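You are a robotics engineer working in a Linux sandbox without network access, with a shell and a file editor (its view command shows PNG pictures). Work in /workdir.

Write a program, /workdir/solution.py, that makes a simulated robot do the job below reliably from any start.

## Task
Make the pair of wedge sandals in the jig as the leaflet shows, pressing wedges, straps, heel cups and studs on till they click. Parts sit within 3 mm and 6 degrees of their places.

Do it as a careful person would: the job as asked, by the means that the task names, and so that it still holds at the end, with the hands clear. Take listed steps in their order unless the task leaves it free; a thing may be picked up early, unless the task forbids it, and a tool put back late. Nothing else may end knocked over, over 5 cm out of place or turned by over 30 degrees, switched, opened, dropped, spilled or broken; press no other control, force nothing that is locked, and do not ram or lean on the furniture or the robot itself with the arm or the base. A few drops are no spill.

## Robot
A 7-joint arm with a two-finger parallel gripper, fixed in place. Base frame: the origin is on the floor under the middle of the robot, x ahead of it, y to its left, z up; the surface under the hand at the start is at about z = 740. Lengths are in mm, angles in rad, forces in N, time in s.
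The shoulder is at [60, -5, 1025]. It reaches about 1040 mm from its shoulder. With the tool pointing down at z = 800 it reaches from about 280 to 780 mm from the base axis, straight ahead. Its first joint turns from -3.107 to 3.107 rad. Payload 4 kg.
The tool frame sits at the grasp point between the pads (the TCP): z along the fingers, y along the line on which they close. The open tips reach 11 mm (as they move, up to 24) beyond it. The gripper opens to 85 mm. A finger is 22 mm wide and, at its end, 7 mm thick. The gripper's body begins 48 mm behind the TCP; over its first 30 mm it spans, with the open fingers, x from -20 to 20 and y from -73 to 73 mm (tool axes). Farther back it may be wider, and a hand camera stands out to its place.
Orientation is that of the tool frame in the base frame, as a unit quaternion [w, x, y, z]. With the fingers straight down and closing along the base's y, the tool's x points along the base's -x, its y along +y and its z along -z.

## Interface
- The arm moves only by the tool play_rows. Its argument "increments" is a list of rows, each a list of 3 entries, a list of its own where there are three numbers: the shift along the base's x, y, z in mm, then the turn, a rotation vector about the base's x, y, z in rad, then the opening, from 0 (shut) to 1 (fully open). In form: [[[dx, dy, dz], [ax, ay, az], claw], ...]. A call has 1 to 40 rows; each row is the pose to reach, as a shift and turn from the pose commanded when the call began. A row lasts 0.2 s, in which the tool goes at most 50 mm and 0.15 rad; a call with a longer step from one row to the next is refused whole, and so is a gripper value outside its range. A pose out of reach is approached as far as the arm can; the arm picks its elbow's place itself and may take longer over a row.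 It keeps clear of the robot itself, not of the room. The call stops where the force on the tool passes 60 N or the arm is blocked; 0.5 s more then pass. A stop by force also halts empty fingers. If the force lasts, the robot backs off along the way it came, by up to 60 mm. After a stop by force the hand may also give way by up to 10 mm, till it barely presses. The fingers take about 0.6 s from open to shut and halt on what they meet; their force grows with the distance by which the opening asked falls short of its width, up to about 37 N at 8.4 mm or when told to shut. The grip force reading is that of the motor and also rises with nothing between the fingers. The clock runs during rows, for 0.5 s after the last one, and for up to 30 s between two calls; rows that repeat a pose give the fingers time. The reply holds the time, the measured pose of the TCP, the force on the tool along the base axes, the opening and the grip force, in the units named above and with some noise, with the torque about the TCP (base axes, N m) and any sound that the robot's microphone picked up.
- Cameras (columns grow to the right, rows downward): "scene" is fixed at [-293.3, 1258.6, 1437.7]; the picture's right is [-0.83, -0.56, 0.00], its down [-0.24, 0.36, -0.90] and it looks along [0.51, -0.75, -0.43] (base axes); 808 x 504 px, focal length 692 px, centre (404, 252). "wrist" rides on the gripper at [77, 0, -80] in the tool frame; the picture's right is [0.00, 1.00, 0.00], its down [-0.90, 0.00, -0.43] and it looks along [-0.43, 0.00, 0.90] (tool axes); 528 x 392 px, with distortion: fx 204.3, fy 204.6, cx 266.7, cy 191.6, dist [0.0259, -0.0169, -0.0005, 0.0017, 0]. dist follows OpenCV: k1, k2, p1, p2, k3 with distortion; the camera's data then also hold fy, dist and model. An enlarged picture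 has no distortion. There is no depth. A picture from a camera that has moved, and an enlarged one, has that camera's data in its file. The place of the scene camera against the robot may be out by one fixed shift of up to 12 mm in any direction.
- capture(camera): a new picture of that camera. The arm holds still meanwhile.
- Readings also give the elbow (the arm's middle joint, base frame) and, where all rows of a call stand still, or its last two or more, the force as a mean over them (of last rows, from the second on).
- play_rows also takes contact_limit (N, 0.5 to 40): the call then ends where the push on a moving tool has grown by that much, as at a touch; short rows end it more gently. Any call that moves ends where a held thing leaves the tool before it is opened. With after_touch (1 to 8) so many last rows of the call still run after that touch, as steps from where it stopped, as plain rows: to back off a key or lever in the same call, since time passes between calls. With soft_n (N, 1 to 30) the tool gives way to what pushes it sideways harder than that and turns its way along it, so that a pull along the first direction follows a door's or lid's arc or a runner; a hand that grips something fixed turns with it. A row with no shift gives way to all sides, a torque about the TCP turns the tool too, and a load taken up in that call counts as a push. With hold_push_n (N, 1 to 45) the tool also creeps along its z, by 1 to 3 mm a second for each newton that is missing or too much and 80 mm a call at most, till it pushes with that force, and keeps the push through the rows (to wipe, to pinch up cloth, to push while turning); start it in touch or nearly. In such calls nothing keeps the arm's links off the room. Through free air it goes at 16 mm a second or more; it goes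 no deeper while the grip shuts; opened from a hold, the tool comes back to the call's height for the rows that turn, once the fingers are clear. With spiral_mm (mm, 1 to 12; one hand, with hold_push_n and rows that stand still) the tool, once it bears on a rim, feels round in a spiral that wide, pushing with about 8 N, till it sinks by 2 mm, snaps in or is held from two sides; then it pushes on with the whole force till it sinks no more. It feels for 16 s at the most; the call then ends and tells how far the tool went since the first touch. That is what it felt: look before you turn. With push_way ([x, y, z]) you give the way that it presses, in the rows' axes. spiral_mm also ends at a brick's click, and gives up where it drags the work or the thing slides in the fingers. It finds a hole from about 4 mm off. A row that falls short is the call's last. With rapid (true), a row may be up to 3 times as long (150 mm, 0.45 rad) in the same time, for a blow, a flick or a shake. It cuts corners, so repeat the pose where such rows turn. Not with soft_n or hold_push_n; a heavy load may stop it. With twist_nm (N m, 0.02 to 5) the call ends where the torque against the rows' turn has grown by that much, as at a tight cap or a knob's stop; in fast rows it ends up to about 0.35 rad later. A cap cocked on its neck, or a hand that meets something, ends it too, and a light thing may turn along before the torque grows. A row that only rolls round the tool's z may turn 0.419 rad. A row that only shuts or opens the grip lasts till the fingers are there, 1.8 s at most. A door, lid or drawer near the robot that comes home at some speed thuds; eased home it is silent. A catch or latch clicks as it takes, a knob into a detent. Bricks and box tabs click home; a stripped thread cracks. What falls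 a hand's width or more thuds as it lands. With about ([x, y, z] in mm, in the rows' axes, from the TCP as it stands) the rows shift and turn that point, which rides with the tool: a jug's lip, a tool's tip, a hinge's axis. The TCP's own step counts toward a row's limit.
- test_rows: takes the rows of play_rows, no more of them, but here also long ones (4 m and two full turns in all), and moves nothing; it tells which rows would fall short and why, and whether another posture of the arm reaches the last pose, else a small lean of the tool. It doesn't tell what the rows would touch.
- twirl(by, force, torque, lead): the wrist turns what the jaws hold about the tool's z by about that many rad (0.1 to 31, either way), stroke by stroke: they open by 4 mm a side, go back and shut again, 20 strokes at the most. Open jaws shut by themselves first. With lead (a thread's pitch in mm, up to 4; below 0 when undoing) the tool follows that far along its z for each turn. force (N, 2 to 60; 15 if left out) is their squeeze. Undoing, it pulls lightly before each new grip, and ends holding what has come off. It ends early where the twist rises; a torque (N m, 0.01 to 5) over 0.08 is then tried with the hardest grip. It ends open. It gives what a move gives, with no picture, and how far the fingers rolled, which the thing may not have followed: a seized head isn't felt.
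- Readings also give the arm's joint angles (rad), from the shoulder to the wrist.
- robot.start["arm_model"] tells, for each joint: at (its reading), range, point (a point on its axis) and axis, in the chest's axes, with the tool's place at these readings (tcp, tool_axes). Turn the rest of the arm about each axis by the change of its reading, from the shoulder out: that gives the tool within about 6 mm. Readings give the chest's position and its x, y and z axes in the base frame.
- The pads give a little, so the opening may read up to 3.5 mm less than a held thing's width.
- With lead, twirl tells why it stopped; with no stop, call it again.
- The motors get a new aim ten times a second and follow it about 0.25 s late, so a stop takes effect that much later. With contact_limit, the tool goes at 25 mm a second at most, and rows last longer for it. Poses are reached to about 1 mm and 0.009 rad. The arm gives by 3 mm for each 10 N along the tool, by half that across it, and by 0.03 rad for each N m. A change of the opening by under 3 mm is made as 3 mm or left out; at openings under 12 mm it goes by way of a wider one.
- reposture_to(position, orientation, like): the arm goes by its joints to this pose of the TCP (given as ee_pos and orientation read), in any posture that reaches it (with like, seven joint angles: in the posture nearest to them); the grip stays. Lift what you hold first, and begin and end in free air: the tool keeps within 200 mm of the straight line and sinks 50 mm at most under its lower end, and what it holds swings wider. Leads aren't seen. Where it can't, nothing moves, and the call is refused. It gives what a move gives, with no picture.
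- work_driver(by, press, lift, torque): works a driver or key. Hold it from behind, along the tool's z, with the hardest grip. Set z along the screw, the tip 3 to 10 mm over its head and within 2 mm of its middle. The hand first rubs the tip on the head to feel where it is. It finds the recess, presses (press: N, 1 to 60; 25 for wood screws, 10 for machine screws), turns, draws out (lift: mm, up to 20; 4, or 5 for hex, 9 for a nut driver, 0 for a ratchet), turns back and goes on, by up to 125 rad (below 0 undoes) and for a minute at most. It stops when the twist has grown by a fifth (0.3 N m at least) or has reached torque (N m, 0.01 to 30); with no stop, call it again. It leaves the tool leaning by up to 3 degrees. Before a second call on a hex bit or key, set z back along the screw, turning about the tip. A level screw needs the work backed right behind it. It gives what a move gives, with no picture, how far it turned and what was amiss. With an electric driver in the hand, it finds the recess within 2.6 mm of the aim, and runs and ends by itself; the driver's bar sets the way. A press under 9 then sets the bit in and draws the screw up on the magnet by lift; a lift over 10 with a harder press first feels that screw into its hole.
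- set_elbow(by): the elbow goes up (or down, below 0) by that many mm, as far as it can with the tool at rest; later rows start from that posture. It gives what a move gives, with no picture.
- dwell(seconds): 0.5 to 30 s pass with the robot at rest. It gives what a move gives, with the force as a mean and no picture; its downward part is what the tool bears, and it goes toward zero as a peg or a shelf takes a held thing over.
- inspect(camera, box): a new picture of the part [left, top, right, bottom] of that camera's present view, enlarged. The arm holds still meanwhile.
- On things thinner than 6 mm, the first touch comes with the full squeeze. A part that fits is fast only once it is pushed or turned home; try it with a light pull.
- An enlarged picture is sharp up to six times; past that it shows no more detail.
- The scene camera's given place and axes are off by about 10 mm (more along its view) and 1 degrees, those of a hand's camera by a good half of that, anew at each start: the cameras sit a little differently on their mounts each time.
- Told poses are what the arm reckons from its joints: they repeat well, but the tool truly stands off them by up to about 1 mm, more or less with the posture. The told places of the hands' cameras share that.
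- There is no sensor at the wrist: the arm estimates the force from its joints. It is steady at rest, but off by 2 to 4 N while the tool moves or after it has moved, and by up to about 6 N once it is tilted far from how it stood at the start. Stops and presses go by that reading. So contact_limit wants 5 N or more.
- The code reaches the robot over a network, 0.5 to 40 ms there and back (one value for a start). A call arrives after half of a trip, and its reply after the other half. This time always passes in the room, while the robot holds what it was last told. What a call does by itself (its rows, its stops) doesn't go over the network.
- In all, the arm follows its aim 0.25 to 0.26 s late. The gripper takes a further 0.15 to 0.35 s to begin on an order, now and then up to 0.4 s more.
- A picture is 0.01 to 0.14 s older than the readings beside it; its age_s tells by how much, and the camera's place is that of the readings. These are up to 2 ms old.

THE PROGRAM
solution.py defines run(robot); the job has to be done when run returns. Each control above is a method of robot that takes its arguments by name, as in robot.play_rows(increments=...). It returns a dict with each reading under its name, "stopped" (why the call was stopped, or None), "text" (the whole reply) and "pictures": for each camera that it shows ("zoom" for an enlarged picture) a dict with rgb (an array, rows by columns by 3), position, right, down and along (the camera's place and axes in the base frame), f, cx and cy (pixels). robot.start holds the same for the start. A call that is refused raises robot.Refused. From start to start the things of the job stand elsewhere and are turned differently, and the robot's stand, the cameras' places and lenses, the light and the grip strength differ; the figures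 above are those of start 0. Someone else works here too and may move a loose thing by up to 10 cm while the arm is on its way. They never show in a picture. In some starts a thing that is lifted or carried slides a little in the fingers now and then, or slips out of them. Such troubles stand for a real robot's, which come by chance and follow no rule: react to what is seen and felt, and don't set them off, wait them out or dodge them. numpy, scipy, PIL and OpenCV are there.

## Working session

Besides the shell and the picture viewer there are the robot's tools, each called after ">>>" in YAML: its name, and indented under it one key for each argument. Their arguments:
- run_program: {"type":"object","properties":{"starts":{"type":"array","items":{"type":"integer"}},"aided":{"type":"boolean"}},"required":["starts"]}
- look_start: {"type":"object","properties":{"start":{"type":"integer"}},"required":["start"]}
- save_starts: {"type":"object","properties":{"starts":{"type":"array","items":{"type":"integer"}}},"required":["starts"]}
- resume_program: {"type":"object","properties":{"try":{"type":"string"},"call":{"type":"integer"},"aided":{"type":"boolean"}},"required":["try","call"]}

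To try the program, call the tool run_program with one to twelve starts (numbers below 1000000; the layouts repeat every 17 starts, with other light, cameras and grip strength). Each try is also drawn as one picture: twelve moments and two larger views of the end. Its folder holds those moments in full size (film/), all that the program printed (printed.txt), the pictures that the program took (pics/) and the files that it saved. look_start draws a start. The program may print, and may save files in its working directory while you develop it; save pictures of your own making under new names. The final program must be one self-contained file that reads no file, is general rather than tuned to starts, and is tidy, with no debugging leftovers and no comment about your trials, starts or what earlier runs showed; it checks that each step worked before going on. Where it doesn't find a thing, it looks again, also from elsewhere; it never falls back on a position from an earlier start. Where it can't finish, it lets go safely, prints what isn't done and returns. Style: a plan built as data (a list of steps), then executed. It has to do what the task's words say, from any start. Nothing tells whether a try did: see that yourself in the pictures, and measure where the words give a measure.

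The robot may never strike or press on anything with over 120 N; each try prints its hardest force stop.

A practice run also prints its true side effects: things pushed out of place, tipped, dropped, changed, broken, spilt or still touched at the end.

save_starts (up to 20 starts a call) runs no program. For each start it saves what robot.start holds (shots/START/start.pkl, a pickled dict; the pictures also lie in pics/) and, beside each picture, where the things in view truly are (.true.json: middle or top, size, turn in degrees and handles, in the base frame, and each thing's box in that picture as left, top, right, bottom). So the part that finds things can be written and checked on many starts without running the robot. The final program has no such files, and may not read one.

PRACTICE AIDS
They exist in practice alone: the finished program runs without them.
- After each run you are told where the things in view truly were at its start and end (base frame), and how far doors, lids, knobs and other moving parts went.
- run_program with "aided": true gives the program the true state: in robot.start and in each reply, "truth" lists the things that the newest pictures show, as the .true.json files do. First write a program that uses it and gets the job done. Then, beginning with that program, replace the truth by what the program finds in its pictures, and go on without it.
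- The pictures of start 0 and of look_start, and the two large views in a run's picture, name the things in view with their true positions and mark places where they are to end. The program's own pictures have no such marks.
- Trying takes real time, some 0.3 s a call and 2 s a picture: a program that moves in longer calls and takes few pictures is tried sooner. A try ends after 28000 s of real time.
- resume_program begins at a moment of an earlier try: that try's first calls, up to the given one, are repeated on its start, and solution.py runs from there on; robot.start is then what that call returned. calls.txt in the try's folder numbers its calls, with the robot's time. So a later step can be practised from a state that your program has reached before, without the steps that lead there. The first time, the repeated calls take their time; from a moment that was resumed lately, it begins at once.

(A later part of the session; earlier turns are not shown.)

```bash
cd /workdir && cat src/a_geometry.py src/b_mesh.py src/c_parts.py
```

```text
"""Makes the pair of wedge sandals in the jig, in the order of the leaflet.

Every part is a small 3D model that is fitted to the edges in enlarged pictures of the
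wrist camera. Lengths are in mm, angles in rad, poses are 4 x 4 matrices in the base frame.
"""
from collections import Counter
from contextlib import suppress
from copy import copy
from functools import cache
from typing import NamedTuple

import cv2
import numpy as np
from scipy import ndimage
from scipy.optimize import least_squares
from scipy.spatial import cKDTree
from scipy.spatial.transform import Rotation, Slerp

# ------------------------------------------------------------------------------ geometry

UP = np.array([0.0, 0.0, 1.0])


def unit(v):
    v = np.asarray(v, float)
    return v / np.maximum(np.linalg.norm(v, axis=-1, keepdims=True), 1e-12)


def wrap(angle):
    return (angle + np.pi) % (2 * np.pi) - np.pi


def frame(rotation=None, position=(0, 0, 0)):
    pose = np.eye(4)
    if rotation is not None:
        pose[:3, :3] = rotation
    pose[:3, 3] = position
    return pose


def shift(x=0.0, y=0.0, z=0.0):
    return frame(None, (x, y, z))


def turn(x=0.0, y=0.0, z=0.0):
    return frame(cv2.Rodrigues(np.array([x, y, z], float))[0])


def nudge(step):
    """The pose for a shift (first three numbers) and a rotation vector (last three)."""
    return shift(*step[:3]) @ turn(*step[3:])


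def inverse(pose):
    return frame(pose[:3, :3].T, -pose[:3, :3].T @ pose[:3, 3])


def apply(pose, points):
    return np.asarray(points, float) @ pose[:3, :3].T + pose[:3, 3]


def rotation_vector(pose):
    return Rotation.from_matrix(pose[:3, :3]).as_rotvec()


def difference(a, b):
    """Distance and angle between two poses."""
    return np.linalg.norm(a[:3, 3] - b[:3, 3]), np.linalg.norm(rotation_vector(inverse(a) @ b))


def close(a, b, distance, angle):
    return bool(np.less(difference(a, b), (distance, angle)).all())


def between(a, b, share):
    step = inverse(a) @ b
    return a @ nudge(share * np.r_[step[:3, 3], rotation_vector(step)])


def heading(pose):
    return np.arctan2(pose[1, 0], pose[0, 0])


def align(a, b):
    """The shortest turn that takes direction a to direction b."""
    axis = np.cross(unit(a) + [1e-9, 0, 0], unit(b))
    return turn(*unit(axis) * np.arctan2(np.linalg.norm(axis), unit(a) @ unit(b)))


def directions(count):
    """Directions spread evenly over all sides."""
    z, angle = np.linspace(-1, 1, count), 2.4 * np.arange(count)
    return np.c_[np.sqrt(1 - z ** 2) * np.cos(angle), np.sqrt(1 - z ** 2) * np.sin(angle), z]


# -------------------------------------------------------------------------------- meshes


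def area_normal(ring):
    return unit(np.cross(ring, np.roll(ring, -1, 0)).sum(0))


def cap(ring):
    """Triangles that fill a nearly flat polygon, cut off ear by ear."""
    normal, left, triangles = area_normal(ring), np.array(ring), []
    while len(left) > 2:
        corners = np.stack([np.roll(left, 1, 0), left, np.roll(left, -1, 0)], 1)
        inward = np.cross(normal, np.roll(corners, -1, 1) - corners)
        depth = inward @ left.T - (inward * corners).sum(2)[..., None]
        bulging = (inward[:, 0] * (corners[:, 2] - corners[:, 1])).sum(1) > 1e-9
        blocked = ~bulging | (depth > 1e-9).all(1).any(1)
        ear = np.argmin(np.linalg.norm(corners[:, 0] - corners[:, 2], axis=1) + 1e4 * blocked)
        triangles.append(corners[ear])
        left = np.delete(left, ear, 0)
    return np.array(triangles)


class Mesh:
    """Triangles, and edges as (start, end, normal of one face, normal of the other)."""

    def __init__(self, triangles, edges):
        self.triangles, self.edges = triangles, edges

    def __add__(self, other):
        return Mesh(np.vstack([self.triangles, other.triangles]),
                    np.vstack([self.edges, other.edges]))

    def moved(self, pose):
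        """The mesh under any affine map, mirrors and shears included."""
        triangles = apply(pose, self.triangles)
        normals = unit(self.edges[:, 2:] @ np.linalg.inv(pose[:3, :3]))
        return Mesh(triangles if np.linalg.det(pose) > 0 else triangles[:, ::-1],
                    np.concatenate([apply(pose, self.edges[:, :2]), normals], 1))

    def without_edges(self):
        return Mesh(self.triangles, self.edges[:0])


def joined(meshes):
    return sum(meshes[1:], meshes[0])


def loft(rings):
    """The solid through closed rings of equally many points."""
    rings = np.array(rings, float)
    if area_normal(rings[0]) @ (rings[1] - rings[0]).mean(0) < 0:
        rings = rings[:, ::-1]
    ahead = np.roll(rings, -1, 1)
    a, b, c, d = rings[:-1], ahead[:-1], ahead[1:], rings[1:]
    sides = unit(np.cross(c - a, d - b))
    ends = np.array([-area_normal(rings[0]), area_normal(rings[-1])])[:, None] + 0 * sides[:1]
    bands = np.concatenate([ends[:1], sides, ends[1:]])
    around = np.stack([rings, ahead, bands[:-1], bands[1:]], 2)
    along = np.stack([a, d, np.roll(sides, 1, 1), sides], 2)
    walls = np.stack([np.stack([a, b, c], 2), np.stack([a, c, d], 2)]).reshape(-1, 3, 3)
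    return Mesh(np.vstack([walls, cap(rings[0][::-1]), cap(rings[-1])]),
                np.vstack([around.reshape(-1, 4, 3), along.reshape(-1, 4, 3)]))


def level(outline, z):
    return np.c_[outline, np.zeros(len(outline)) + z]


def inset(outline, by):
    """A counter-clockwise outline with its corners drawn in."""
    along = unit(np.roll(outline, -1, 0) - outline)
    after = np.c_[-along[:, 1], along[:, 0]]
    before = np.roll(after, 1, 0)
    mitre = (before + after) / np.maximum(1 + (before * after).sum(1), 0.5)[:, None]
    return outline + mitre * np.reshape(by, (-1, 1))


def prism(outline, bottom, top, bevel=0.0):
    rings = [level(outline, bottom), level(outline, top - bevel)]
    return loft(rings + ([level(inset(outline, bevel), top)] if np.any(bevel) else []))


def circle(radius, sides=20):
    angle = np.arange(sides) * 2 * np.pi / sides
    return np.c_[np.cos(angle), np.sin(angle)] * radius


def rectangle(x0, x1, y0, y1):
    return np.array([[x0, y0], [x1, y0], [x1, y1], [x0, y1]], float)


def lathe(profile, sides=20):
    return loft([level(circle(radius, sides), z) for radius, z in profile])


def marking(outline, z):
    """A closed line on a level face: a print, or the rim of a hole."""
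    ring = level(outline, z)
    up = np.tile(UP, (len(ring), 1))
    return Mesh(np.zeros((0, 3, 3)), np.stack([ring, np.roll(ring, -1, 0), up, 0 * up], 1))


def arch(span, height, rise, width, thickness, bevel):
    """A band that stands on two legs at z = 0, spans x and is wide along y."""
    angle = np.linspace(0, np.pi, 21)
    a, b = (span - thickness) / 2, rise - thickness / 2
    path = np.c_[a * np.cos(angle), 0 * angle, height - rise + b * np.sin(angle)]
    outward = unit(np.c_[b * np.cos(angle), 0 * angle, a * np.sin(angle)])
    path = np.vstack([[a, 0, 0], path, [-a, 0, 0]])
    outward = np.vstack([outward[0], outward, outward[-1]])
    t, w = thickness / 2, width / 2
    half = np.array([[t, bevel - w], [t, w - bevel], [t - bevel, w], [bevel - t, w]])
    section = np.vstack([half, -half]) if bevel else rectangle(-t, t, -w, w)
    return loft(path[:, None] + outward[:, None] * section[:, :1] + section[:, 1:] * [0, 1, 0])



# --------------------------------------------------------------------------------- parts
# Frame of the left sandal: x to its right, y to the toe, z up. The right one is its mirror.

MIRROR = np.diag([-1.0, 1, 1, 1])
SIDES = {"left": np.eye(4), "right": MIRROR}
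SOLE = np.array([
    1.1, -116.0, 6.4, -114.8, 11.5, -112.8, 16.3, -109.8, 20.5, -105.7, 23.4, -101.1, 25.1,
    -95.9, 26.6, -89.4, 27.5, -82.3, 27.2, -73.8, 26.2, -62.4, 24.7, -49.1, 22.5, -36.5, 21.1,
    -27.3, 21.0, -18.7, 21.9, -9.0, 23.4, 1.5, 24.9, 9.3, 28.5, 17.3, 33.4, 27.9, 35.9, 36.5,
    38.4, 46.6, 39.9, 55.7, 40.4, 65.0, 40.3, 74.8, 39.3, 83.2, 37.4, 90.4, 34.7, 97.5, 31.8,
    103.2, 28.0, 108.2, 22.8, 112.1, 17.8, 114.5, 12.7, 116.1, 8.0, 116.0, 2.9, 115.2, -3.1,
    112.7, -9.5, 109.2, -15.7, 104.6, -21.6, 99.2, -26.6, 92.9, -30.8, 86.3, -34.0, 79.2, -36.9,
    70.7, -39.2, 61.7, -40.3, 54.0, -40.4, 45.8, -39.4, 35.1, -38.2, 24.2, -35.5, 11.9, -33.4,
    -0.4, -31.8, -12.5, -31.3, -22.1, -31.2, -37.4, -31.2, -51.8, -31.5, -67.2, -31.9, -79.4,
    -31.3, -87.5, -29.7, -94.8, -27.8, -100.8, -24.7, -105.8, -20.3, -110.0, -15.0, -113.3,
    -9.9, -115.1, -4.1, -116.0]).reshape(-1, 2)
SOLE_PINS = (-2.65, -61.9), (-1.84, 35.9)
SOLE_IN_JIG = shift(x=-57.75)
JIG_PINS = ((-59.9, -120.5), (-92.1, -94.85), (-27.6, -94.85), (-91.8, 89.8), (-15.25, 89.8),
            (-47.9, 120.4))
JIG_THICKNESS = 10.2
NOTCHES = (((-44.33, -23.42, 17.66), (3.6, 22.46, 20.88), (57.43, 80.37, 34.16)),
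           ((-44.33, -23.42, -26.85), (3.6, 22.46, -30.21), (45.51, 68.36, -32.84)))
NOTCH_FLOOR, HEEL_LEDGE = 7.52, 25.62
HEEL_CENTRE, HEEL_RADIUS, HEEL_END = (-2.15, -86.84), 23.54, -75.86
TOE_SKEW = 0.171
RACK_TABS = ((-135.5, 8.1), (-135.5, -20), (-64.6, 20.1), (-64.6, -7.8), (-22.6, 12), (-22.6, -12),
             (32.3, 12), (32.3, -12), (75.7, 13), (75.7, -13), (124.1, 13), (124.1, -13))


def jig_mesh():
    pins = [lathe([(4, 0), (4, 3.83), (1.9, 7.16)], 12).moved(shift(*at)) for at in JIG_PINS]
    clamp = prism(rectangle(-143, -121.2, -59, -39), -JIG_THICKNESS, 0).without_edges()
    half = joined([marking(SOLE, 0).moved(SOLE_IN_JIG), clamp] + pins)
    letter = np.array([[-75, 34.1], [-43.6, 34.1], [-43.6, 41], [-66.1, 41], [-66.1, 76.1], [-75, 76.1]])
    board = prism(rectangle(-121.14, 121.14, -129.24, 128.9), -JIG_THICKNESS, 0)
    return board + half + half.moved(MIRROR) + marking(letter, 0)


def outsole_mesh():
    pin = lathe([(3.5, 8), (3.5, 22), (1.45, 25)], 16)
    return joined([prism(SOLE, 0.6, 8, 0.8)] + [pin.moved(shift(*at)) for at in SOLE_PINS])


def midsole_mesh():
    return joined([prism(SOLE, 0.6, 9, 0.8)] + [marking(circle(3.78) + at, 9) for at in SOLE_PINS])


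def wedge_mesh():
    """A base plate, a ledge for the heel cup and the notched, sloping body."""
    toe = np.argmax(SOLE[:, 1])
    flanks = SOLE[:toe + 1], np.vstack([SOLE[:1], SOLE[:toe - 1:-1]])
    rims, ledges = [], []
    for flank, notches in zip(flanks, NOTCHES):
        def edge(y):
            return np.interp(y, flank[:, 1], flank[:, 0]), y, 1
        rim, last = [edge(HEEL_END)], HEEL_END
        for start, end, wall in notches:
            rim += [(x, y, 1) for x, y in flank if last + 2 < y < start - 2]
            rim += [edge(start), (wall, start, 0), (wall, end, 0), edge(end)]
            last = end
        rims.append(rim + [(x, y, 1) for x, y in flank if y > last + 2])
        ledges.append([(x, y) for x, y in flank if y < HEEL_END - 2] + [edge(HEEL_END + 1)[:2]])
    arc = -circle(HEEL_RADIUS, 28)[:15] + HEEL_CENTRE
    core = level(np.vstack([[arc[0, 0], HEEL_END], arc, [arc[-1, 0], HEEL_END]]), 0)
    plan = np.vstack([core, rims[0], rims[1][-2::-1]])
    outline, bevel = plan[:, :2], 1.22 * plan[:, 2]
    fall = np.clip((outline[:, 1] + 70.04) / 114.48, 0, 1)
    top = 35.64 - 18.08 * fall ** 2 * (3 - 2 * fall)
    face = inset(outline, bevel)
    corner = (bevel > 0) & (np.roll(bevel, 1) * np.roll(bevel, -1) == 0)
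    face[corner] = outline[corner] - np.sign(outline[corner]) * [1.22, 0]
    body = loft([level(outline, 0.76), level(outline, top - bevel - 0.01), level(face, top)])
    ledge = inset(np.array(ledges[1][:0:-1] + ledges[0]), 0.08)
    return body + prism(inset(SOLE, 0.08), 0.8, NOTCH_FLOOR) + prism(ledge, 3, HEEL_LEDGE)


def toe_strap_mesh():
    skew = np.eye(4)
    skew[1, 0] = TOE_SKEW
    post = lathe([(2.33, 44), (2.33, 62.25), (0.95, 64.2)], 16)
    collar = lathe([(7.94, 43.1), (7.94, 44.75)])
    return arch(75.4, 43.6, 31.7, 22.05, 3.75, 0.5).moved(skew) + collar + post


def heel_cup_mesh():
    return arch(55.6, 37.7, 27.75, 41.9, 3.84, 0.5).moved(shift(0, 9.95, 20.95) @ turn(x=np.pi / 2))


def flower_mesh(petals, at, length, width, waist, top, hub, hub_top):
    oval = circle(1, 14) * [width, length]
    petal = loft([level(oval * size + [0, at], z) for size, z in ((0.78, 0), (1, waist), (0.8, top))])
    ring = joined([petal.moved(turn(z=2 * np.pi * k / petals)) for k in range(petals)])
    return ring + prism(circle(hub, 24), 0, hub_top) + marking(circle(2.93), hub_top)


def stud_mesh():
    return lathe([(7.45, 0), (7.45, 8.82), (5.83, 11.79), (3, 12.8)], 24)


def rack_mesh():
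    tabs = [prism(rectangle(-6.9, 6.9, -1.7, 1.7) + at, 4.1, 13) for at in RACK_TABS]
    return joined([prism(rectangle(-151.65, 151.65, -26.8, 26.8), 0, 4.1)] + tabs)


def slab(x0, x1, y0, y1, height):
    """A box in small facets, so that a camera close by still sees most of them whole."""
    corners = rectangle(x0, x1, y0, y1)
    outline = np.vstack([np.linspace(a, b, 5)[:-1] for a, b in zip(corners, np.roll(corners, -1, 0))])
    return loft([level(outline, z) for z in np.linspace(0, height, 5)])


def leaflet_mesh():
    foot = prism(rectangle(-180, 180, 10, 150), 0, 3).without_edges()
    return slab(-210, 210, 0, 4, 298).moved(shift(z=9.1) @ turn(x=-0.54)) + foot


def cloud(mesh):
    """Points on the surface, about a millimetre apart."""
    random = np.random.default_rng(0)
    a, b, c = mesh.triangles.transpose(1, 0, 2)
    area = np.linalg.norm(np.cross(b - a, c - a), axis=1)
    chosen = random.choice(len(a), min(int(area.sum() / 2), 100000), p=area / area.sum())
    faces = (random.dirichlet([1, 1, 1], len(chosen))[..., None] * mesh.triangles[chosen]).sum(1)
    start, along = mesh.edges[:, 0], mesh.edges[:, 1] - mesh.edges[:, 0]
    count = np.ceil(np.linalg.norm(along, axis=1) / 1.5).astype(int)
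    share = np.concatenate([np.arange(n) / n for n in count if n])[:, None]
    return np.vstack([faces, np.repeat(start, count, 0) + np.repeat(along, count, 0) * share])


def spaced(points, spacing):
    """The numbers of some points, one from each cell of a grid."""
    cells = np.floor(points / spacing) @ 4096.0 ** np.arange(points.shape[1])
    return np.unique(cells, return_index=True)[1]


def thinned(points, spacing):
    return points[spaced(points, spacing)]


class Pinch(NamedTuple):
    """The pads close along `axis` on what lies within `reach` of `point`, `depth` from their tips."""
    point: tuple
    axis: tuple
    reach: float
    depth: float
    price: float = 0.0
    to_seat: bool = True


class Press(NamedTuple):
    """The fingertips, this far open along the thing's x, bear down on both sides of `point`."""
    point: tuple
    opening: float = 0.0


class Kind:
    """A sort of thing.

    turns: in how many turns about its z it looks the same. downs: which of its directions
    may point down when it is laid out or set down; falls: and which else after a fall.
    pinches: the ways to hold it. press: the way to push it home. seat_lean: how far the
    fingers may lean while they put it on the sandal. give: by what share of its width a
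    soft thing is squeezed.
    """

    def __init__(self, name, mesh, colour, turns=1, downs=(-UP,), falls=(), pinches=(), press=None,
                 seat_lean=0.3, give=0.0):
        self.name, self.mesh, self.colour = name, mesh, colour
        self.downs, self.falls = unit(downs), [unit(down) for down in falls]
        self.pinches, self.press, self.seat_lean, self.give = pinches, press, seat_lean, give
        self.symmetries = [turn(z=2 * np.pi * k / turns) for k in range(turns)]
        self.points = cloud(mesh)
        self.corners = np.unique(mesh.triangles.reshape(-1, 3).round(3), axis=0)
        self.centre = (self.corners.min(0) + self.corners.max(0)) / 2
        if turns > 1:
            self.centre[:2] = 0
        self.radius = np.linalg.norm(self.corners - self.centre, axis=1).max()
        self.solid, self.tiny = self.radius > 100, self.radius < 12
        self.area = min(4 * len(thinned(apply(align(down, -UP), self.points)[:, :2], 2))
                        for down in self.downs)

    def offset(self, seat, pose):
        """How far it is off its seat: at its centre, in height at any point, or by its turn."""
        error = inverse(seat) @ pose
        spin = 0 if len(self.symmetries) > 2 else abs(heading(error))
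        return max(np.linalg.norm(apply(error, self.centre) - self.centre), 35 * spin,
                   abs(apply(error, self.corners) - self.corners)[:, 2].max())

    def outline(self, pose, margin):
        """Points round it at this pose, with a margin."""
        return apply(pose, self.centre + (self.corners - self.centre) * (1 + margin / self.radius))

    def squeezed(self, tool, share):
        """Its shape when a tool at this pose in its frame has pressed it to a share of its width."""
        kind = copy(self)
        kind.mesh = self.mesh.moved(tool @ np.diag([1, share, 1, 1]) @ inverse(tool))
        return kind

    def standing(self, rotation, spot):
        """The pose with this rotation, its centre over the spot and its lowest point as high."""
        x, y, _ = apply(rotation, self.centre)
        return shift(*spot - np.array([x, y, apply(rotation, self.corners)[:, 2].min()])) @ rotation

    def resting(self, pose, floor):
        """The pose of rest on the floor that is nearest to this one."""
        downs = np.vstack([apply(pose @ s, [*self.downs, *self.falls]) - pose[:3, 3] for s in self.symmetries])
        rotation = align(downs[np.argmin(downs[:, 2])], -UP) @ frame(pose[:3, :3])
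        return self.standing(rotation, [*apply(pose, self.centre)[:2], floor])


def sole_pinches(z, depth):
    places = (-20, 0), (-34, 1), (-8, 1.5), (-52, 2), (-70, 4), (62, 5)
    return [Pinch((0, y, z), (1, 0, 0), 50, depth, price) for y, price in places]


def band(span, height, rise):
    """Places all along the band of an arch, as x and z, with the direction through it."""
    a, b, angle = span / 2 - 2, rise - 2, np.linspace(0, np.pi, 13)
    bow = [(a * np.cos(t), height - rise + b * np.sin(t), (b * np.cos(t), 0, a * np.sin(t))) for t in angle]
    return bow + [(x, z, (x, 0, 0)) for x in (a, -a) for z in np.arange(8, height - rise - 4, 14)]


def band_pinches(span, height, rise, skew=0.0):
    """Pinches on the faces of a strap's band and across its edges, to turn it over."""
    places = band(span, height, rise)
    return ([Pinch((x, skew * x, z), through, 9, 4, 2.5, False) for x, z, through in places]
            + [Pinch((x, skew * x, z), (-skew, 1, 0), 30, 7, 4, False) for x, z, _ in places[::2]])


def strap(name, colour, span, height, rise, width, thickness, grips):
    legs = [Pinch((0, 0, z), (1, 0, 0), 50, 4, price) for z, price in grips]
    crown = [Pinch((0, 0, height - 2), (0, 1, 0), 30, 7, 4)]
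    return Kind(name, arch(span, height, rise, width, thickness, 0.5), colour, turns=2,
                downs=(-UP, (0, -1, 0)), falls=((1, 0, 0), (0.3, 0, 0.95)), seat_lean=0.15,
                pinches=legs + crown + band_pinches(span, height, rise), press=Press((0, 0, height)))


def toe_strap(name, mirror):
    """Its legs are too short to hold in the notches, so it goes to its seat by its crown."""
    skew = TOE_SKEW * mirror[0, 0]
    legs = [Pinch((0, 0, z), (1, 0, 0), 50, 4, price, False) for z, price in ((12.5, 0), (14.5, 2))]
    crown = [Pinch((0, 0, 41.7), (-skew, 1, 0), 30, 7)]
    return Kind(name, toe_strap_mesh().moved(mirror), "red", turns=2,
                downs=(-UP, (skew, -1, 0)), falls=[(0.75, 0, 0.66)], seat_lean=0.15,
                pinches=legs + crown + band_pinches(75.4, 43.6, 31.7, skew), press=Press((0, 0, 44.6), 9))


def flower(name, colour, petals, *shape):
    pinches = [Pinch((0, 0, shape[3]), (*axis, 0), 30, 2.6, 1.5 * (petals % 2 == k % 2 == 0))
               for k, axis in enumerate(circle(1, 2 * petals)[:petals, ::-1])]
    press = Press((0, 0, shape[-1]), 9)
    return Kind(name, flower_mesh(petals, *shape), colour, petals, pinches=pinches, press=press)


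def heel_cup():
    walls = [Pinch((x, 9.95 - z, 34), (dx, -dz, 0), 9, 12, 2.5, False)
             for x, z, (dx, _, dz) in band(55.6, 37.7, 27.75)]
    across = [Pinch((0, 2, 26), (1, 0, 0), 50, 8), Pinch((0, 2, 34), (1, 0, 0), 50, 5, 1)]
    return Kind("heel cup", heel_cup_mesh(), "brown", falls=((0, 1, 0), (0, -1, 0)), seat_lean=0.15,
                pinches=across + walls, press=Press((0, -2, 41.9), 44), give=0.11)


def catalogue():
    kinds = [
        Kind("jig", jig_mesh(), "wood"),
        Kind("leaflet", leaflet_mesh(), "pale"),
        Kind("box", slab(-159, 159, -97, 97, 110), "pale", 2),
        strap("narrow strap", "pale", 59.7, 58.7, 31.87, 18.07, 3.86, ((22, 0), (13, 1), (5, 4))),
        strap("instep strap", "brown", 53.15, 79.7, 31.87, 19.96, 3.8, ((38, 0), (24, 1), (10, 2))),
        heel_cup(),
        flower("large flower", "pink", 7, 14.69, 8.31, 6.93, 3.25, 5.8, 9.63, 6.79),
        flower("small flower", "pale", 6, 9.94, 5.63, 4.71, 2.56, 5.12, 6.53, 6.12),
        Kind("stud", stud_mesh(), "brass", 12, falls=[(1, 0, 0)], press=Press((0, 0, 12.8)),
             pinches=[Pinch((0, 0, 6), (*axis, 0), 20, 3.5) for axis in circle(1, 12)[:6]]),
    ]
    for side, mirror in SIDES.items():
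        kinds += [
            Kind(f"{side} rack", rack_mesh().moved(mirror), "wood"),
            Kind(f"{side} outsole", outsole_mesh().moved(mirror), "black",
                 pinches=sole_pinches(5, 3), press=Press((0, -13, 8)), give=0.48),
            Kind(f"{side} midsole", midsole_mesh().moved(mirror), "pale",
                 pinches=sole_pinches(5, 3.2), press=Press((0, -13, 9)), give=0.22),
            Kind(f"{side} wedge", wedge_mesh().moved(mirror), "wood",
                 pinches=sole_pinches(12, 8), press=Press((0, -2, 26.6))),
            toe_strap(f"{side} toe strap", mirror),
        ]
    return {kind.name: kind for kind in kinds}


KINDS = catalogue()
FURNITURE = [KINDS["leaflet"], KINDS["box"]]
LOOSE_KINDS = [kind for kind in KINDS.values() if kind.pinches or "rack" in kind.name]


class Step(NamedTuple):
    """A part goes to its seat, which is given in the frame of the part `base` that is there already.

    entry: how high over the seat it meets the pins or notches that guide it.
    """
    title: str
    kind: Kind
    base: Kind
    seat: np.ndarray
    entry: float
    clicks: bool


LEAFLET = (
    ("{} outsole", "jig", SOLE_IN_JIG[:3, 3], 7.2, False),
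    ("{} midsole", "{} outsole", (0, 0, 8), 17, False),
    ("{} wedge", "{} midsole", (0, 0, 9), 8, True),
    ("{} toe strap", "{} wedge", (0.66, 62.92, NOTCH_FLOOR), 10.1, True),
    ("narrow strap", "{} wedge", (-4.67, 13.03, NOTCH_FLOOR), 15.3, True),
    ("instep strap", "{} wedge", (-4.6, -33.88, NOTCH_FLOOR), 24.8, True),
    ("heel cup", "{} wedge", (*HEEL_CENTRE, HEEL_LEDGE), 10, True),
    ("large flower", "{} toe strap", (0, 0, 44.75), 19.5, False),
    ("small flower", "{} toe strap", (0, 0, 51.54), 12.7, False),
    ("stud", "{} toe strap", (0, 0, 59.7), 4.6, True),
)
PLAN = [Step(f"{side} {name.removeprefix('{} ')}", KINDS[name.format(side)], KINDS[base.format(side)],
             mirror @ shift(*seat) @ mirror, entry, clicks)
        for name, base, seat, entry, clicks in LEAFLET for side, mirror in SIDES.items()]
NEEDED = Counter(step.kind for step in PLAN)
```

```bash
cd /workdir && cat src/d_vision.py
```

```text
# -------------------------------------------------------------------------------- vision

CONTRASTS = np.array([[1 / 3, 0.9, 0], [1 / 3, -0.9, -0.9], [1 / 3, 0, 0.9]], np.float32) / 120
TINTS = np.array([[1, -0.5, 1 / 3], [0, 1, 1 / 3], [-1, -0.5, 1 / 3]], np.float32)
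COLOURS = {  # ranges of warmth, greenness and brightness, as logs against the blue table
    "table": ((-0.12, 0.14), (-0.06, 0.05), (-0.9, 0.45)),
    "black": ((0.3, 0.55), (-0.07, 0.04), (-1.3, -0.35)),
    "pale": ((0.3, 0.61), (-0.05, 0.07), (-0.45, 1.2)),
    "wood": ((0.76, 1.12), (-0.02, 0.1), (-0.8, 0.7)),
    "brown": ((0.94, 1.8), (-0.09, 0.06), (-1.3, 0.12)),
    "red": ((0.75, 2.2), (-1.1, -0.27), (-1.6, 0.1)),
    "pink": ((0.6, 1.0), (-0.42, -0.17), (-0.5, 0.7)),
    "brass": ((0.6, 2.0), (0.13, 0.4), (-1.2, 0.9)),
}
LIT_FACES = np.array([  # the tints of table, white, cream, wood, brown, red, pink and brass in full light
    (0, 0, 0), (0.46, 0.01, 0.7), (0.59, 0.03, 0.55), (0.83, 0.05, 0.4), (1.1, 0, 0.05),
    (1.25, -0.48, -0.2), (0.73, -0.25, 0.41), (1.3, 0.24, 0.2)])
TELLING_COLOURS = "pink", "brass"  # only one sort of part has each
SURE, LIKELY, POOR, FILLED = 0.7, 0.5, 0.35, 0.52
COLOUR_BLUR = np.array([0.1, 0.04, 0.2], np.float32)
FREE = np.array([8, 8, 8, 0.3, 0.3, 0.3])
LEVEL = np.array([3, 3, 2, 0.004, 0.004, 0.03])
UNTURNED = np.array([8, 8, 8, 0.005, 0.005, 0.005])
FLAT = np.array([8, 8, 0.3, 0.003, 0.003, 0.3])


def table_tint(rgb):
    """The tint of the table, which is the bluest large thing in sight."""
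    rgb = cv2.blur(rgb, (5, 5))
    tint = np.log(rgb[rgb[..., 0] < 240] + 6.0) @ TINTS
    tint = tint[tint[:, 2] > np.median(tint[:, 2]) - 0.3]
    return np.median(tint[tint[:, 0] < np.percentile(tint[:, 0], 12)], 0)


def tints(rgb, blue):
    """The tint of each pixel. Overexposed channels are filled in from the likeliest lit face."""
    logs, burnt = np.log(rgb + 6), (rgb > 249).any(2)
    seen, lost = logs[burnt][:, None], rgb[burnt][:, None] > 249
    faces = (LIT_FACES + blue) @ np.linalg.inv(TINTS)
    excess = seen - faces
    light = np.maximum((excess * ~lost).sum(2) / ((~lost).sum(2) + 0.2),
                       np.where(lost, excess, -np.inf).max(2))
    best = np.argmin((~lost * (excess - light[..., None]) ** 2).sum(2) + 0.2 * light ** 2, 1)
    filled = faces[best] + light[np.arange(len(best)), best, None]
    logs[burnt] = np.where(lost[:, 0], filled, seen[:, 0])
    return logs @ TINTS


def paint(shape, triangles):
    """The mask of those triangles, given in pixels, that face the viewer."""
    mask = np.zeros(shape, np.uint8)
    a, b = triangles[:, 1] - triangles[:, 0], triangles[:, 2] - triangles[:, 0]
    facing = triangles[a[:, 0] * b[:, 1] < a[:, 1] * b[:, 0]]
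    for triangle in np.round(facing * 8).astype(np.int32):
        cv2.fillConvexPoly(mask, triangle, 1, cv2.LINE_8, 3)
    return mask


def grown(mask, by):
    size = 2 * int(round(by)) + 1
    return cv2.dilate(mask, cv2.getStructuringElement(cv2.MORPH_ELLIPSE, (size, size)))


def hidden(points, triangles):
    """Which points lie behind any of the triangles, all in the camera's frame."""
    rays = (points[:, :2] / points[:, 2:]).astype(np.float32)
    triangles = triangles[triangles[..., 2].min(1) > 10]
    flat = (triangles[..., :2] / triangles[..., 2:]).astype(np.float32)
    low, high = flat.min(1), flat.max(1)
    keep = (low < rays.max(0)).all(1) & (high > rays.min(0)).all(1)
    keep[keep] = np.linalg.det(triangles[keep]) < -1e-3
    triangles, low, high = triangles[keep], low[keep], high[keep]
    u, v = rays[:, :1], rays[:, 1:]
    i, k = np.nonzero((u > low[:, 0]) & (u < high[:, 0]) & (v > low[:, 1]) & (v < high[:, 1]))
    shares = np.einsum("ni,nij->nj", points[i], np.linalg.inv(triangles)[k])
    behind = np.zeros(len(points), bool)
    behind[i[(shares >= 0).all(1) & (shares.sum(1) > 1.0003)]] = True
    return behind


class Thing:
    """Something at a pose. support: the share of its edges that a picture bore out."""

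    def __init__(self, kind, pose, support=1.0, seen=1.0, information=None):
        self.kind, self.pose = kind, pose
        self.support, self.seen, self.information = support, seen, information

    @property
    def centre(self):
        return apply(self.pose, self.kind.centre)

    @property
    def triangles(self):
        return apply(self.pose, self.kind.mesh.triangles)


def best_first(things):
    return sorted(things, key=lambda thing: -thing.support)


class View:
    """A picture without distortion, its camera's pose and the fingers in front of it."""

    def __init__(self, picture, pose, fingers, blue):
        self.pose, self.fingers, self.f = pose, fingers, picture["f"]
        self.middle = np.array([picture["cx"], picture["cy"]]) - 0.5
        rgb = cv2.GaussianBlur(picture["rgb"].astype(np.float32), (0, 0), 0.7)
        self.shape, self.contrast = rgb.shape[:2], rgb @ CONTRASTS
        tint = tints(rgb, blue)
        self.open = grown(self.silhouette(fingers), self.f / 60) == 0
        table = (abs(tint - blue) < [0.12, 0.06, 0.8]).all(2) & self.open
        self.blue = np.median(tint[table], 0) if table.mean() > 0.04 else blue
        self.tint, self.likenesses = tint - self.blue, {}

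    def pixels(self, points):
        local = apply(inverse(self.pose), points)
        return local[..., :2] / np.maximum(local[..., 2:], 1) * self.f + self.middle

    def inside(self, pixels, margin=3):
        return ((pixels > margin) & (pixels < np.array(self.shape[::-1]) - 1 - margin)).all(-1)

    def on_level(self, pixels, z):
        rays = level((pixels - self.middle) / self.f, 1) @ self.pose[:3, :3].T
        return self.pose[:3, 3] + rays * (z - self.pose[2, 3]) / np.minimum(rays[:, 2:], -0.1)

    def grain(self, point):
        """The size of a pixel at this point."""
        return max(apply(inverse(self.pose), point)[2], 30) / self.f

    def area(self, pixels, z):
        return len(pixels) and len(pixels) * self.grain(self.on_level(pixels, z).mean(0)) ** 2

    def silhouette(self, triangles):
        ahead = apply(inverse(self.pose), triangles)[..., 2].min(1) > 10
        return paint(self.shape, self.pixels(triangles[ahead]))

    def likeness(self, colour):
        if colour not in self.likenesses:
            low, high = np.array(COLOURS[colour], np.float32).T
            excess = (self.tint - np.clip(self.tint, low, high)) / COLOUR_BLUR
            self.likenesses[colour] = np.exp(-(excess ** 2).sum(2)).astype(np.float32)
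        return self.likenesses[colour]

    def table_top(self):
        """The mask of the table with all that is on it."""
        table = cv2.erode((self.likeness("table") > 0.7).astype(np.uint8), np.ones((5, 5)))
        if table.any():
            cv2.fillConvexPoly(table, cv2.convexHull(cv2.findNonZero(table)), 1)
        return self.open & (table > 0)

    def edges(self, kind, pose, screens):
        """Points along the edges that should show, with their directions, in the thing's frame.

        Also tells for each which way is outward, if it is on the outline, and what share
        of the edges is neither out of the picture nor behind the screens.
        """
        eye = apply(inverse(pose), self.pose[:3, 3])
        start, end, one, other = kind.mesh.edges.transpose(1, 0, 2)
        front, front_too = [(normal * (eye - start)).sum(1) > 0 for normal in (one, other)]
        crease = ((one * other).sum(1) < 0.35) | (abs((one - other) @ pose[2, :3]) > 0.5)
        shown = np.flatnonzero((front != front_too) | (front & crease))
        length = np.linalg.norm(np.cross((end - start)[shown], unit(eye - start[shown])), axis=1)
        run = np.cumsum(length)
        spacing = max(3 * self.grain(apply(pose, kind.centre)), run[-1] / 700)
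        at = np.arange(spacing / 2, run[-1], spacing)
        k = np.searchsorted(run, at)
        i = shown[k]
        points = end[i] + (start - end)[i] * ((run[k] - at) / length[k])[:, None]
        outward = (one + other)[i] * ((front != front_too) & other.any(1))[i, None]
        local = inverse(self.pose) @ pose
        own = ~hidden(apply(local, points), apply(local, kind.mesh.triangles))
        covered = hidden(apply(local, points), apply(inverse(self.pose), np.vstack([self.fingers, *screens])))
        keep = own & ~covered & self.inside(self.pixels(apply(pose, points)))
        return points[keep], unit(end - start)[i][keep], outward[keep], keep.sum() / max(own.sum(), 1)

    def nearest_edges(self, pixels, across, reach):
        """How far along `across` each pixel is from an edge in the picture, and how sure that is."""
        steps = np.arange(-np.ceil(reach) - 1.5, np.ceil(reach) + 1.6, 0.5)
        sideways = np.array([-1.3, 0, 1.3])[:, None, None, None] * (across[:, ::-1] * [1, -1])[:, None]
        grid = (pixels[:, None] + across[:, None] * steps[:, None] + sideways).astype(np.float32)
        left, centre, right = [cv2.remap(self.contrast, lane, None, cv2.INTER_LINEAR,
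                                         borderMode=cv2.BORDER_REPLICATE) for lane in grid]
        profile = (left + centre + right) / 3
        slope = np.linalg.norm(profile[:, 2:] - profile[:, :-2], axis=2)
        peaks = (slope[:, 1:-1] >= slope[:, 2:]) & (slope[:, 1:-1] > slope[:, :-2])
        best = np.argmax(peaks * np.sqrt(slope[:, 1:-1]) * np.exp(-(steps[2:-2] / reach) ** 2), 1)
        row = np.arange(len(best))
        before, peak, after = (slope[row, best + k] for k in range(3))
        offset = steps[best + 2] + 0.25 * (before - after) / np.minimum(before - 2 * peak + after, -1e-6)
        askew = np.linalg.norm((left - right)[row, best + 2], axis=1) / 2.6
        return offset, peaks[row, best] * np.clip((peak - 1.2 * askew - 0.008) / 0.025, 0, 1)

    def fit(self, kind, guess, spread, reach, screens=()):
        """The thing as the edges show it, at most about `reach` mm from the guess.

        spread: how far it may be shifted along and turned about the base's axes.
        """
        pose, moved, camera = guess, np.zeros(7), self.pose
        grain = self.grain(apply(guess, kind.centre))
        prior = np.diag(1 / np.r_[spread, 0.25 * grain] ** 2)
        finest = max(0.4, 1.5 * grain)
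        for step, span in enumerate([*np.geomspace(max(reach, finest), finest, 6), finest]):
            if step % 3 == 0:
                points, directions, outward, seen = self.edges(kind, pose, screens)
                if len(points) < 8:
                    return Thing(kind, guess, 0, seen)
            world = apply(pose, points)
            pixels = self.pixels(world)
            along = unit(self.pixels(apply(pose, points + 0.1 * directions)) - pixels)
            across = along[:, ::-1] * [1, -1]
            offset, sure = self.nearest_edges(pixels, across, max(span / grain, 2))
            found = (pixels + across * offset[:, None] - self.middle) / self.f
            planes = unit(np.c_[across, -(across * found).sum(1)]) @ camera[:3, :3].T
            centre = apply(pose, kind.centre)
            swelling = np.sign((planes * (outward @ pose[:3, :3].T)).sum(1))
            error = ((world - camera[:3, 3]) * planes).sum(1) + swelling * moved[6]
            jacobian = np.c_[planes, np.cross(world - centre, planes), swelling]
            scale = 0.45 * span
            weight = sure / (1 + (error / scale) ** 2) ** 2 / (2 * scale) ** 2
            information = jacobian.T @ (jacobian * weight[:, None]) + prior
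            change = -np.linalg.solve(information, jacobian.T @ (weight * error) + prior @ moved)
            moved += change
            pose = shift(*centre) @ nudge(change[:6]) @ shift(*-centre) @ pose
        support = np.mean(sure * np.exp(-(error / (0.6 * finest)) ** 2))
        return Thing(kind, pose, support, seen, np.linalg.inv(np.linalg.inv(information)[:6, :6]))

    def refine(self, kind, guess, spread, reach, screens=()):
        """Fits again and again, each time with less reach."""
        thing = self.fit(kind, guess, spread, reach, screens)
        return self.refine(kind, thing.pose, spread, reach / 2.2, screens) if reach > 2.9 else thing

    def follow(self, kind, guess, others, screens=()):
        """Fits a thing near the guess or, where that is clearly better, near one of the other poses.

        The outline of a tiny thing does not tell how it is turned: it stays turned as guessed.
        """
        spread = UNTURNED if kind.tiny else FREE
        near = self.refine(kind, guess, spread, 4, screens)
        if near.support >= SURE:
            return near
        others = [pose for pose in others if not kind.tiny or difference(pose, guess)[1] < 0.01]
        rough = best_first(self.fit(kind, pose, spread, 6, screens) for pose in others)
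        far = max((self.refine(kind, thing.pose, spread, 3, screens) for thing in rough[:4]),
                  key=lambda thing: thing.support * thing.seen ** 0.2)
        return far if far.support > near.support + 0.06 else near

    def filling(self, thing, screens=()):
        """What share of the thing's visible area has its colour."""
        local, kind = inverse(self.pose), thing.kind
        points = apply(thing.pose, kind.points[::1 + len(kind.points) // 3000])
        points = points[spaced(self.pixels(points), kind.radius / 12 / self.grain(thing.centre))]
        covered = hidden(apply(local, points), apply(local, np.vstack([self.fingers, *screens])))
        pixels = self.pixels(points)
        u, v = np.round(pixels[self.inside(pixels, 0) & ~covered]).astype(int).T
        return grown(self.likeness(kind.colour), 1)[v, u].mean() if len(u) else 0.0

    def guesses(self, kind, evidence, spot, reach, tilts=()):
        """Poses of rest near the spot, best first, by how well the silhouette covers the evidence."""
        cell, eye = max(0.8, kind.radius / 32), self.pose[:3, 3]

        def shadow(points):
            return (eye + (points - eye) * (eye[2] - spot[2]) / np.maximum(eye[2] - points[..., 2:], 40))[..., :2]

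        found = []
        for down in [*kind.downs, *tilts]:
            rest = kind.standing(align(down, -UP), np.zeros(3))
            whole = 2 * np.pi / (len(kind.symmetries) if abs(down[2]) > 0.99 else 1)
            yaws = np.linspace(0, whole, int(np.ceil(whole / 0.17)) * (1 + (kind.radius > 80)), False)
            poses = [shift(*spot) @ turn(z=yaw) @ rest for yaw in yaws]
            centre = apply(poses[0], kind.centre)
            shapes = (shadow(np.array([apply(pose, kind.mesh.triangles) for pose in poses])) - shadow(centre)) / cell
            half, slack = int(min(abs(shapes).max(), 90)) + 4, int(reach / cell) + 1
            steps = np.arange(-half - slack, half + slack + 1) * cell
            grid = np.dstack([*np.meshgrid(steps, -steps) + shadow(centre)[:, None, None], 0 * steps + 0 * steps[:, None] + spot[2]])
            patch = cv2.remap(evidence, self.pixels(grid).astype(np.float32), None, cv2.INTER_LINEAR)
            for pose, shape in zip(poses, shapes):
                body = paint((2 * half + 1,) * 2, shape * [1, -1] + half)
                ring = grown(body, 3) - body
                kernel = (0.65 * body / body.sum() - 0.35 * ring / ring.sum()).astype(np.float32)
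                _, score, _, (u, v) = cv2.minMaxLoc(cv2.matchTemplate(patch, kernel, cv2.TM_CCORR))
                by = np.array([u - slack, slack - v]) * cell * (eye[2] - centre[2]) / (eye[2] - spot[2])
                found.append((score, shift(*by) @ pose))
        return sorted(found, key=lambda item: -item[0])

    def search(self, kind, guesses, spread):
        """The best fit of a large thing to some rough guesses, if one is good."""
        fits = [self.refine(kind, pose, 2 * spread, 28) for _, pose in distinct(kind, guesses)]
        return next((t for t in best_first(fits) if t.support > LIKELY and t.seen > 0.4), None)
```

```bash
cd /workdir && cat src/e_scene.py
```

```text
# --------------------------------------------------------------------------------- scene

TABLE = 740.0


class Terrain:
    """The height of everything on the table, widened by several margins."""

    MARGINS = 1, 4, 8, 22

    def __init__(self, things, floor):
        points = np.vstack([[[0, 0, floor]]] + [apply(t.pose, t.kind.points) for t in things])
        self.floor, self.origin = floor, points[:, :2].min(0) - 30
        cells = np.round(points[:, :2] - self.origin).astype(int)
        heights = np.full(cells.max(0) + 30, floor, np.float32)
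        np.maximum.at(heights, tuple(cells.T), points[:, 2].astype(np.float32))
        self.heights = {}
        for margin, by in zip(self.MARGINS, np.diff(self.MARGINS, prepend=0)):
            square = np.ones((2 * by + 1,) * 2, np.uint8)
            heights = self.heights[margin] = grown(heights, by) if 1 < by < 5 else cv2.dilate(heights, square)

    def clearance(self, points, margin):
        """How far the points are above the terrain, at the least, along their last but one axis."""
        heights = self.heights[margin]
        cells = np.clip((points[..., :2] - self.origin + 0.5).astype(int), 0, np.array(heights.shape) - 1)
        return (points[..., 2] - heights[cells[..., 0], cells[..., 1]]).min(-1)

    def lift(self, swept):
        """By how much to raise each step of a motion so that it passes well clear: up once, then down."""
        lift = np.maximum(15 - self.clearance(swept, 22), self.floor + 55 - swept[..., 2].min(1)).clip(0)
        lift = ndimage.maximum_filter1d(lift, 5)
        return np.minimum(np.maximum.accumulate(lift), np.maximum.accumulate(lift[::-1])[::-1])


@cache
def relief(kind):
    return Terrain([Thing(kind, np.eye(4))], -1000.0)


def depth_in(thing, points):
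    """How far each point lies under the top of a solid thing."""
    return -relief(thing.kind).clearance(apply(inverse(thing.pose), points)[..., None, :], 1)


class Scene:
    """What is known to be on the table: loose things, and the jig with what sits in it.

    gone: the things that are no longer where they were seen. upset: the sorts that may have tipped over.
    """

    def __init__(self):
        self.loose, self.fixed, self.gone, self.upset, self.floor = [], [], [], set(), TABLE

    def terrain(self, *without):
        return Terrain([t for t in self.loose + self.fixed if t not in without], self.floor)

    def level(self, kind, pose):
        """The height of what most of a part lies on: the table, a board or a sole."""
        points = apply(pose, kind.points[::1 + len(kind.points) // 200])
        below = [t for t in self.loose + self.fixed if t.kind.solid and t.kind is not kind and t.kind not in FURNITURE]
        heights = [points[:, 2] + depth_in(t, points) for t in below if kind.pinches]
        return float(np.median(np.max([np.full(len(points), self.floor)] + heights, 0)))

    def on_jig(self, thing):
        return abs(apply(inverse(self.fixed[0].pose), thing.centre)[:2]).max() < 135

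    def find(self, kind):
        return [t for t in self.loose if t.kind is kind]

    def spent(self, kind):
        """Whether all parts of a sort are seated, so that none can lie loose."""
        return 0 < NEEDED[kind] <= sum(t.kind is kind for t in self.fixed)

    def lacks(self, kind):
        """Whether fewer parts of a sort are known for sure than the pair takes."""
        return sum(t.kind is kind and t.support >= SURE for t in self.loose + self.fixed) < NEEDED[kind]

    def spots(self, jig, kind, terrain):
        """Free places beside the jig to rest a part: the roomiest on either side."""
        ring = np.vstack([level(circle(r, 40), terrain.floor + 0.5) for r in np.arange(0, kind.radius + 120, 15)])
        found = []
        for side in (-1, 1):
            places = apply(jig, [(side * x, y, -JIG_THICKNESS) for x in range(210, 520, 20) for y in range(-60, 61, 20)])
            places[:, 2] = terrain.floor
            blocked = terrain.clearance((places * [1, 1, 0])[:, None, None] + ring[:, None], 8) < 0
            room = np.where(blocked, np.linalg.norm(ring[:, :2], axis=1), kind.radius + 120).min(1) - kind.radius
            best = np.argmax(room - 0.25 * abs(np.linalg.norm((places - SHOULDER)[:, :2], axis=1) - 560))
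            found += [places[best]] if room[best] > 0 else []
        return found

    def screens(self, view, kind, pose, without=None):
        """The triangles of the things that may stand before something at this pose."""
        eye, centre = view.pose[:3, 3], apply(pose, kind.centre)
        sight = unit(centre - eye)
        return [t.triangles for t in self.loose + self.fixed if t is not without
                and np.linalg.norm(np.cross(t.centre - eye, sight)) < t.kind.radius + kind.radius]

    def check(self, view, kind, guess, reach, without=None):
        """Fits a guess to the view: at rest or, if that is clearly better, propped up in any way.

        The support is nil where the colour is not there.
        """
        screens = self.screens(view, kind, guess, without)
        thing = view.refine(kind, kind.resting(guess, self.level(kind, guess)), FLAT, reach, screens)
        if kind.pinches and not (kind.tiny and thing.support > LIKELY):
            free = view.refine(kind, guess, FREE, reach, screens)
            sunk = apply(free.pose, kind.corners)[:, 2].min() < self.floor - 3
            thing = thing if sunk or free.support < thing.support + 0.04 else free
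        if view.filling(thing, screens) < (FILLED if thing.support < SURE else FILLED / 2):
            thing.support = 0.0
        return thing

    def furnish(self, view, jig):
        """Finds the leaflet and the shoe box behind the jig, which the hand has to keep clear of."""
        evidence = (1 - 2 * view.likeness("table")) * view.table_top()
        for kind in FURNITURE:
            guesses = [(score, pose) for x in range(-600, 601, 200)
                       for score, pose in view.guesses(kind, evidence, apply(jig, [x, 430, -JIG_THICKNESS]), 130)
                       if any(abs(heading(inverse(jig) @ pose @ s)) < 0.7 for s in kind.symmetries)]
            thing = view.search(kind, sorted(guesses, key=lambda item: -item[0]), FLAT)
            if thing:
                self.fixed.append(thing)
                evidence = evidence * (1 - view.silhouette(thing.triangles))

    def update(self, view, lost=None, suspect=None):
        """Follows the known things in the view, drops those that are gone and adds new ones.

        The suspect, like all that fit poorly, has to hold out against other readings of the picture.
        Tells whether a part of the sort `lost` has turned up.
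        """
        doubted = []
        self.upset.add(lost)
        for thing in list(self.loose):
            if view.inside(view.pixels(apply(thing.pose, thing.kind.corners))).mean() < 0.5:
                continue
            again = self.check(view, thing.kind, thing.pose, 3, thing)
            if again.seen < max(0.5, thing.seen - 0.3):
                continue
            if again.support < SURE:
                reach = 7 if thing.kind.pinches else 20
                again = best_first([again, self.check(view, thing.kind, thing.pose, reach, thing)])[0]
            if again.support >= LIKELY:
                thing.pose, thing.seen = again.pose, again.seen
            thing.support = 0.0 if self.spent(thing.kind) else again.support
            if thing.support < (SURE if thing.kind.pinches else POOR) or thing is suspect:
                self.loose.remove(thing)
                doubted.append(thing)
        found = self.discover(view)

        def turned_up():
            return any(t.kind is lost and not any(t.kind is old.kind and overlap(t, old) for old in doubted)
                       for t in found)

        if lost and not turned_up():
            found += self.hunt(view, lost)
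        for thing in doubted:
            rivals = [t for t in self.loose if t.kind.pinches and overlap(t, thing)]
            if thing.support > POOR and all(t.support < thing.support + 0.03 for t in rivals):
                self.loose = [t for t in self.loose if t not in rivals] + [thing]
            elif not any(t.kind is thing.kind for t in found):
                (self.gone if thing.kind.pinches else self.loose).append(thing)
        found = [t for t in found if t in self.loose]
        return turned_up()

    def discover(self, view):
        """Explains patches of colour that no known thing covers, the largest kinds first."""
        table_top = view.table_top()
        masks, found = {t: grown(view.silhouette(t.triangles), 2) > 0 for t in self.loose + self.fixed}, []
        kinds = sorted((k for k in LOOSE_KINDS if not self.spent(k)), key=lambda kind: -kind.area)
        for colour, large in dict.fromkeys((k.colour, k.radius > 140) for k in kinds):
            failed = np.zeros(view.shape, bool)
            while True:
                known = [mask for t, mask in masks.items() if colour == "wood" or not is_board(t.kind)]
                free = table_top & ~np.any([np.zeros(view.shape, bool)] + known, 0)
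                wanted = [k for k in kinds if (k.colour, k.radius > 140) == (colour, large)
                          and (k.pinches or not any(t.kind is k for t in masks))]
                patch = largest_patch(free & ~failed & (view.likeness(colour) > 0.5))
                pixels = np.argwhere(patch)[:, ::-1]
                wanted = [k for k in wanted if view.area(pixels, self.floor) > 0.3 * k.area]
                if not wanted:
                    break
                evidence = (2 * grown(view.likeness(colour), 1) - 1) * free
                new = self.explain(view, wanted, pixels, evidence)
                masks.update({t: grown(view.silhouette(t.triangles), 2) > 0 for t in new})
                self.loose += new
                found += new
                if not any((masks[t] & patch).any() for t in new):
                    failed |= patch
        return found

    def explain(self, view, kinds, pixels, evidence):
        """The thing that fits best to a patch of colour, if any fits."""
        guesses = []
        for kind in kinds:
            ground = view.on_level(pixels, self.floor + min(kind.radius / 4, 12))[:, :2]
            spot, extent = [*(ground.min(0) + ground.max(0)) / 2, self.floor], np.ptp(ground, axis=0).max()
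            tilts = kind.falls if kind in self.upset else []
            ranked = view.guesses(kind, evidence, spot, max(0.5 * kind.radius, (extent - kind.radius) / 2), tilts)
            centre = apply(ranked[0][1], kind.centre)[:2]
            if np.linalg.norm(centre - spot[:2]) > 15:
                ranked = view.guesses(kind, evidence, [*centre, self.floor], 0.4 * kind.radius, tilts)
            guesses += [(score, kind, pose) for score, pose in distinct(kind, ranked, 4 + len(tilts))]
        best = max(score for score, _, _ in guesses)
        rough = [view.fit(kind, pose, FLAT, 3 + kind.radius / 15, self.screens(view, kind, pose))
                 for score, kind, pose in guesses if score > max(0.2, best - 0.25)]
        rough = best_first(t for t in rough if t.support > 0.15)[:3]
        things = [self.check(view, t.kind, t.pose, 3 + t.kind.radius / 25) for t in rough]
        things = [t for t in things if t.seen > (0.55 if t.kind.pinches else 0.3)]
        return self.best_of(things, POOR if kinds[0].colour in TELLING_COLOURS else LIKELY)

    def best_of(self, things, support):
        """The best of the things that there is room for, as a list of one or none."""
        for thing in best_first(t for t in things if t.support > support):
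            if not any(overlap(thing, other) for other in self.loose + self.fixed):
                return [thing]
        return []

    def hunt(self, view, kind):
        """Looks for a part that has fallen: turned in any way, and also on top of other things."""
        free = np.ones(view.shape, bool)
        for thing in sorted(self.fixed + self.loose, key=lambda t: t.pose[2, 3] if t.kind.pinches else 0):
            alike = thing.kind.colour == kind.colour
            free[grown(view.silhouette(thing.triangles), 2 * alike) > 0] = not alike
        free &= view.table_top()
        evidence = (2 * grown(view.likeness(kind.colour), 1) - 1) * free
        left, things = free & (view.likeness(kind.colour) > 0.5), []
        for _ in range(4):
            patch = left & largest_patch(grown(left.astype(np.uint8), 2) > 0)
            pixels, left = np.argwhere(patch)[:, ::-1], left & ~patch
            if view.area(pixels, self.floor) < 0.15 * kind.area:
                break
            for z in self.floor + np.array([0, 25, 55]):
                spot = [*view.on_level(pixels, z + min(kind.radius / 2, 15)).mean(0)[:2], z]
                tilts = kind.falls + [down for down in directions(40) if down[2] < -0.8 or not kind.solid]
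                ranked = view.guesses(kind, evidence, spot, 0.7 * kind.radius, tilts)
                rough = [view.fit(kind, pose, FREE, 3 + kind.radius / 10, self.screens(view, kind, pose))
                         for score, pose in distinct(kind, ranked, 20) if score > 0.2]
                rough = sorted(rough, key=lambda t: -t.support * t.seen)[:5]
                things += [self.check(view, kind, t.pose, 3) for t in rough]
        found = self.best_of([t for t in things if t.seen > 0.4], 0.6)
        self.loose += found
        return found


def is_board(kind):
    return kind.colour == "wood" and not kind.pinches


def largest_patch(mask):
    count, labels, stats, _ = cv2.connectedComponentsWithStats(mask.astype(np.uint8))
    return mask & (labels == 1 + np.argmax(stats[1:, 4])) if count > 1 else mask


def mismatch(kind, a, b):
    """How far the points of a thing lie apart in two poses, at most, its symmetry aside."""
    corners = kind.corners[::5]
    return min(np.linalg.norm(apply(a @ s, corners) - apply(b, corners), axis=1).max() for s in kind.symmetries)


def distinct(kind, ranked, count=4):
    """The best of the ranked guesses that differ clearly."""
    chosen = []
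    for score, pose in ranked:
        if len(chosen) < count and all(mismatch(kind, pose, other) > 0.25 * kind.radius for _, other in chosen):
            chosen.append((score, pose))
    return chosen


def overlap(a, b):
    """Whether two things claim the same room."""
    if np.linalg.norm(a.centre - b.centre) > a.kind.radius + b.kind.radius:
        return False
    small, large = sorted((a, b), key=lambda t: t.kind.radius)
    if large.kind in FURNITURE:
        x, y, _ = apply(inverse(large.pose), small.centre) - large.kind.centre
        return bool((np.abs([x, y]) < np.ptp(large.kind.corners, axis=0)[:2] / 2 + 8).all())
    points = apply(small.pose, small.kind.points[::1 + len(small.kind.points) // 300])
    if large.kind.solid:
        depth = depth_in(large, points[:, None] + level(circle(3, 4), 0)).min(1)
        above_bottom = apply(inverse(large.pose), points)[:, 2] > large.kind.corners[:, 2].min() + 1
        if ((depth > 3) & above_bottom).mean() > 0.1:
            return True
    tree = cKDTree(apply(large.pose, large.kind.points[::1 + len(large.kind.points) // 8000]))
    near = np.isfinite(tree.query(points, distance_upper_bound=2.5)[0]).mean()
    return near > (0.6 if is_board(large.kind) else 0.3)
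```

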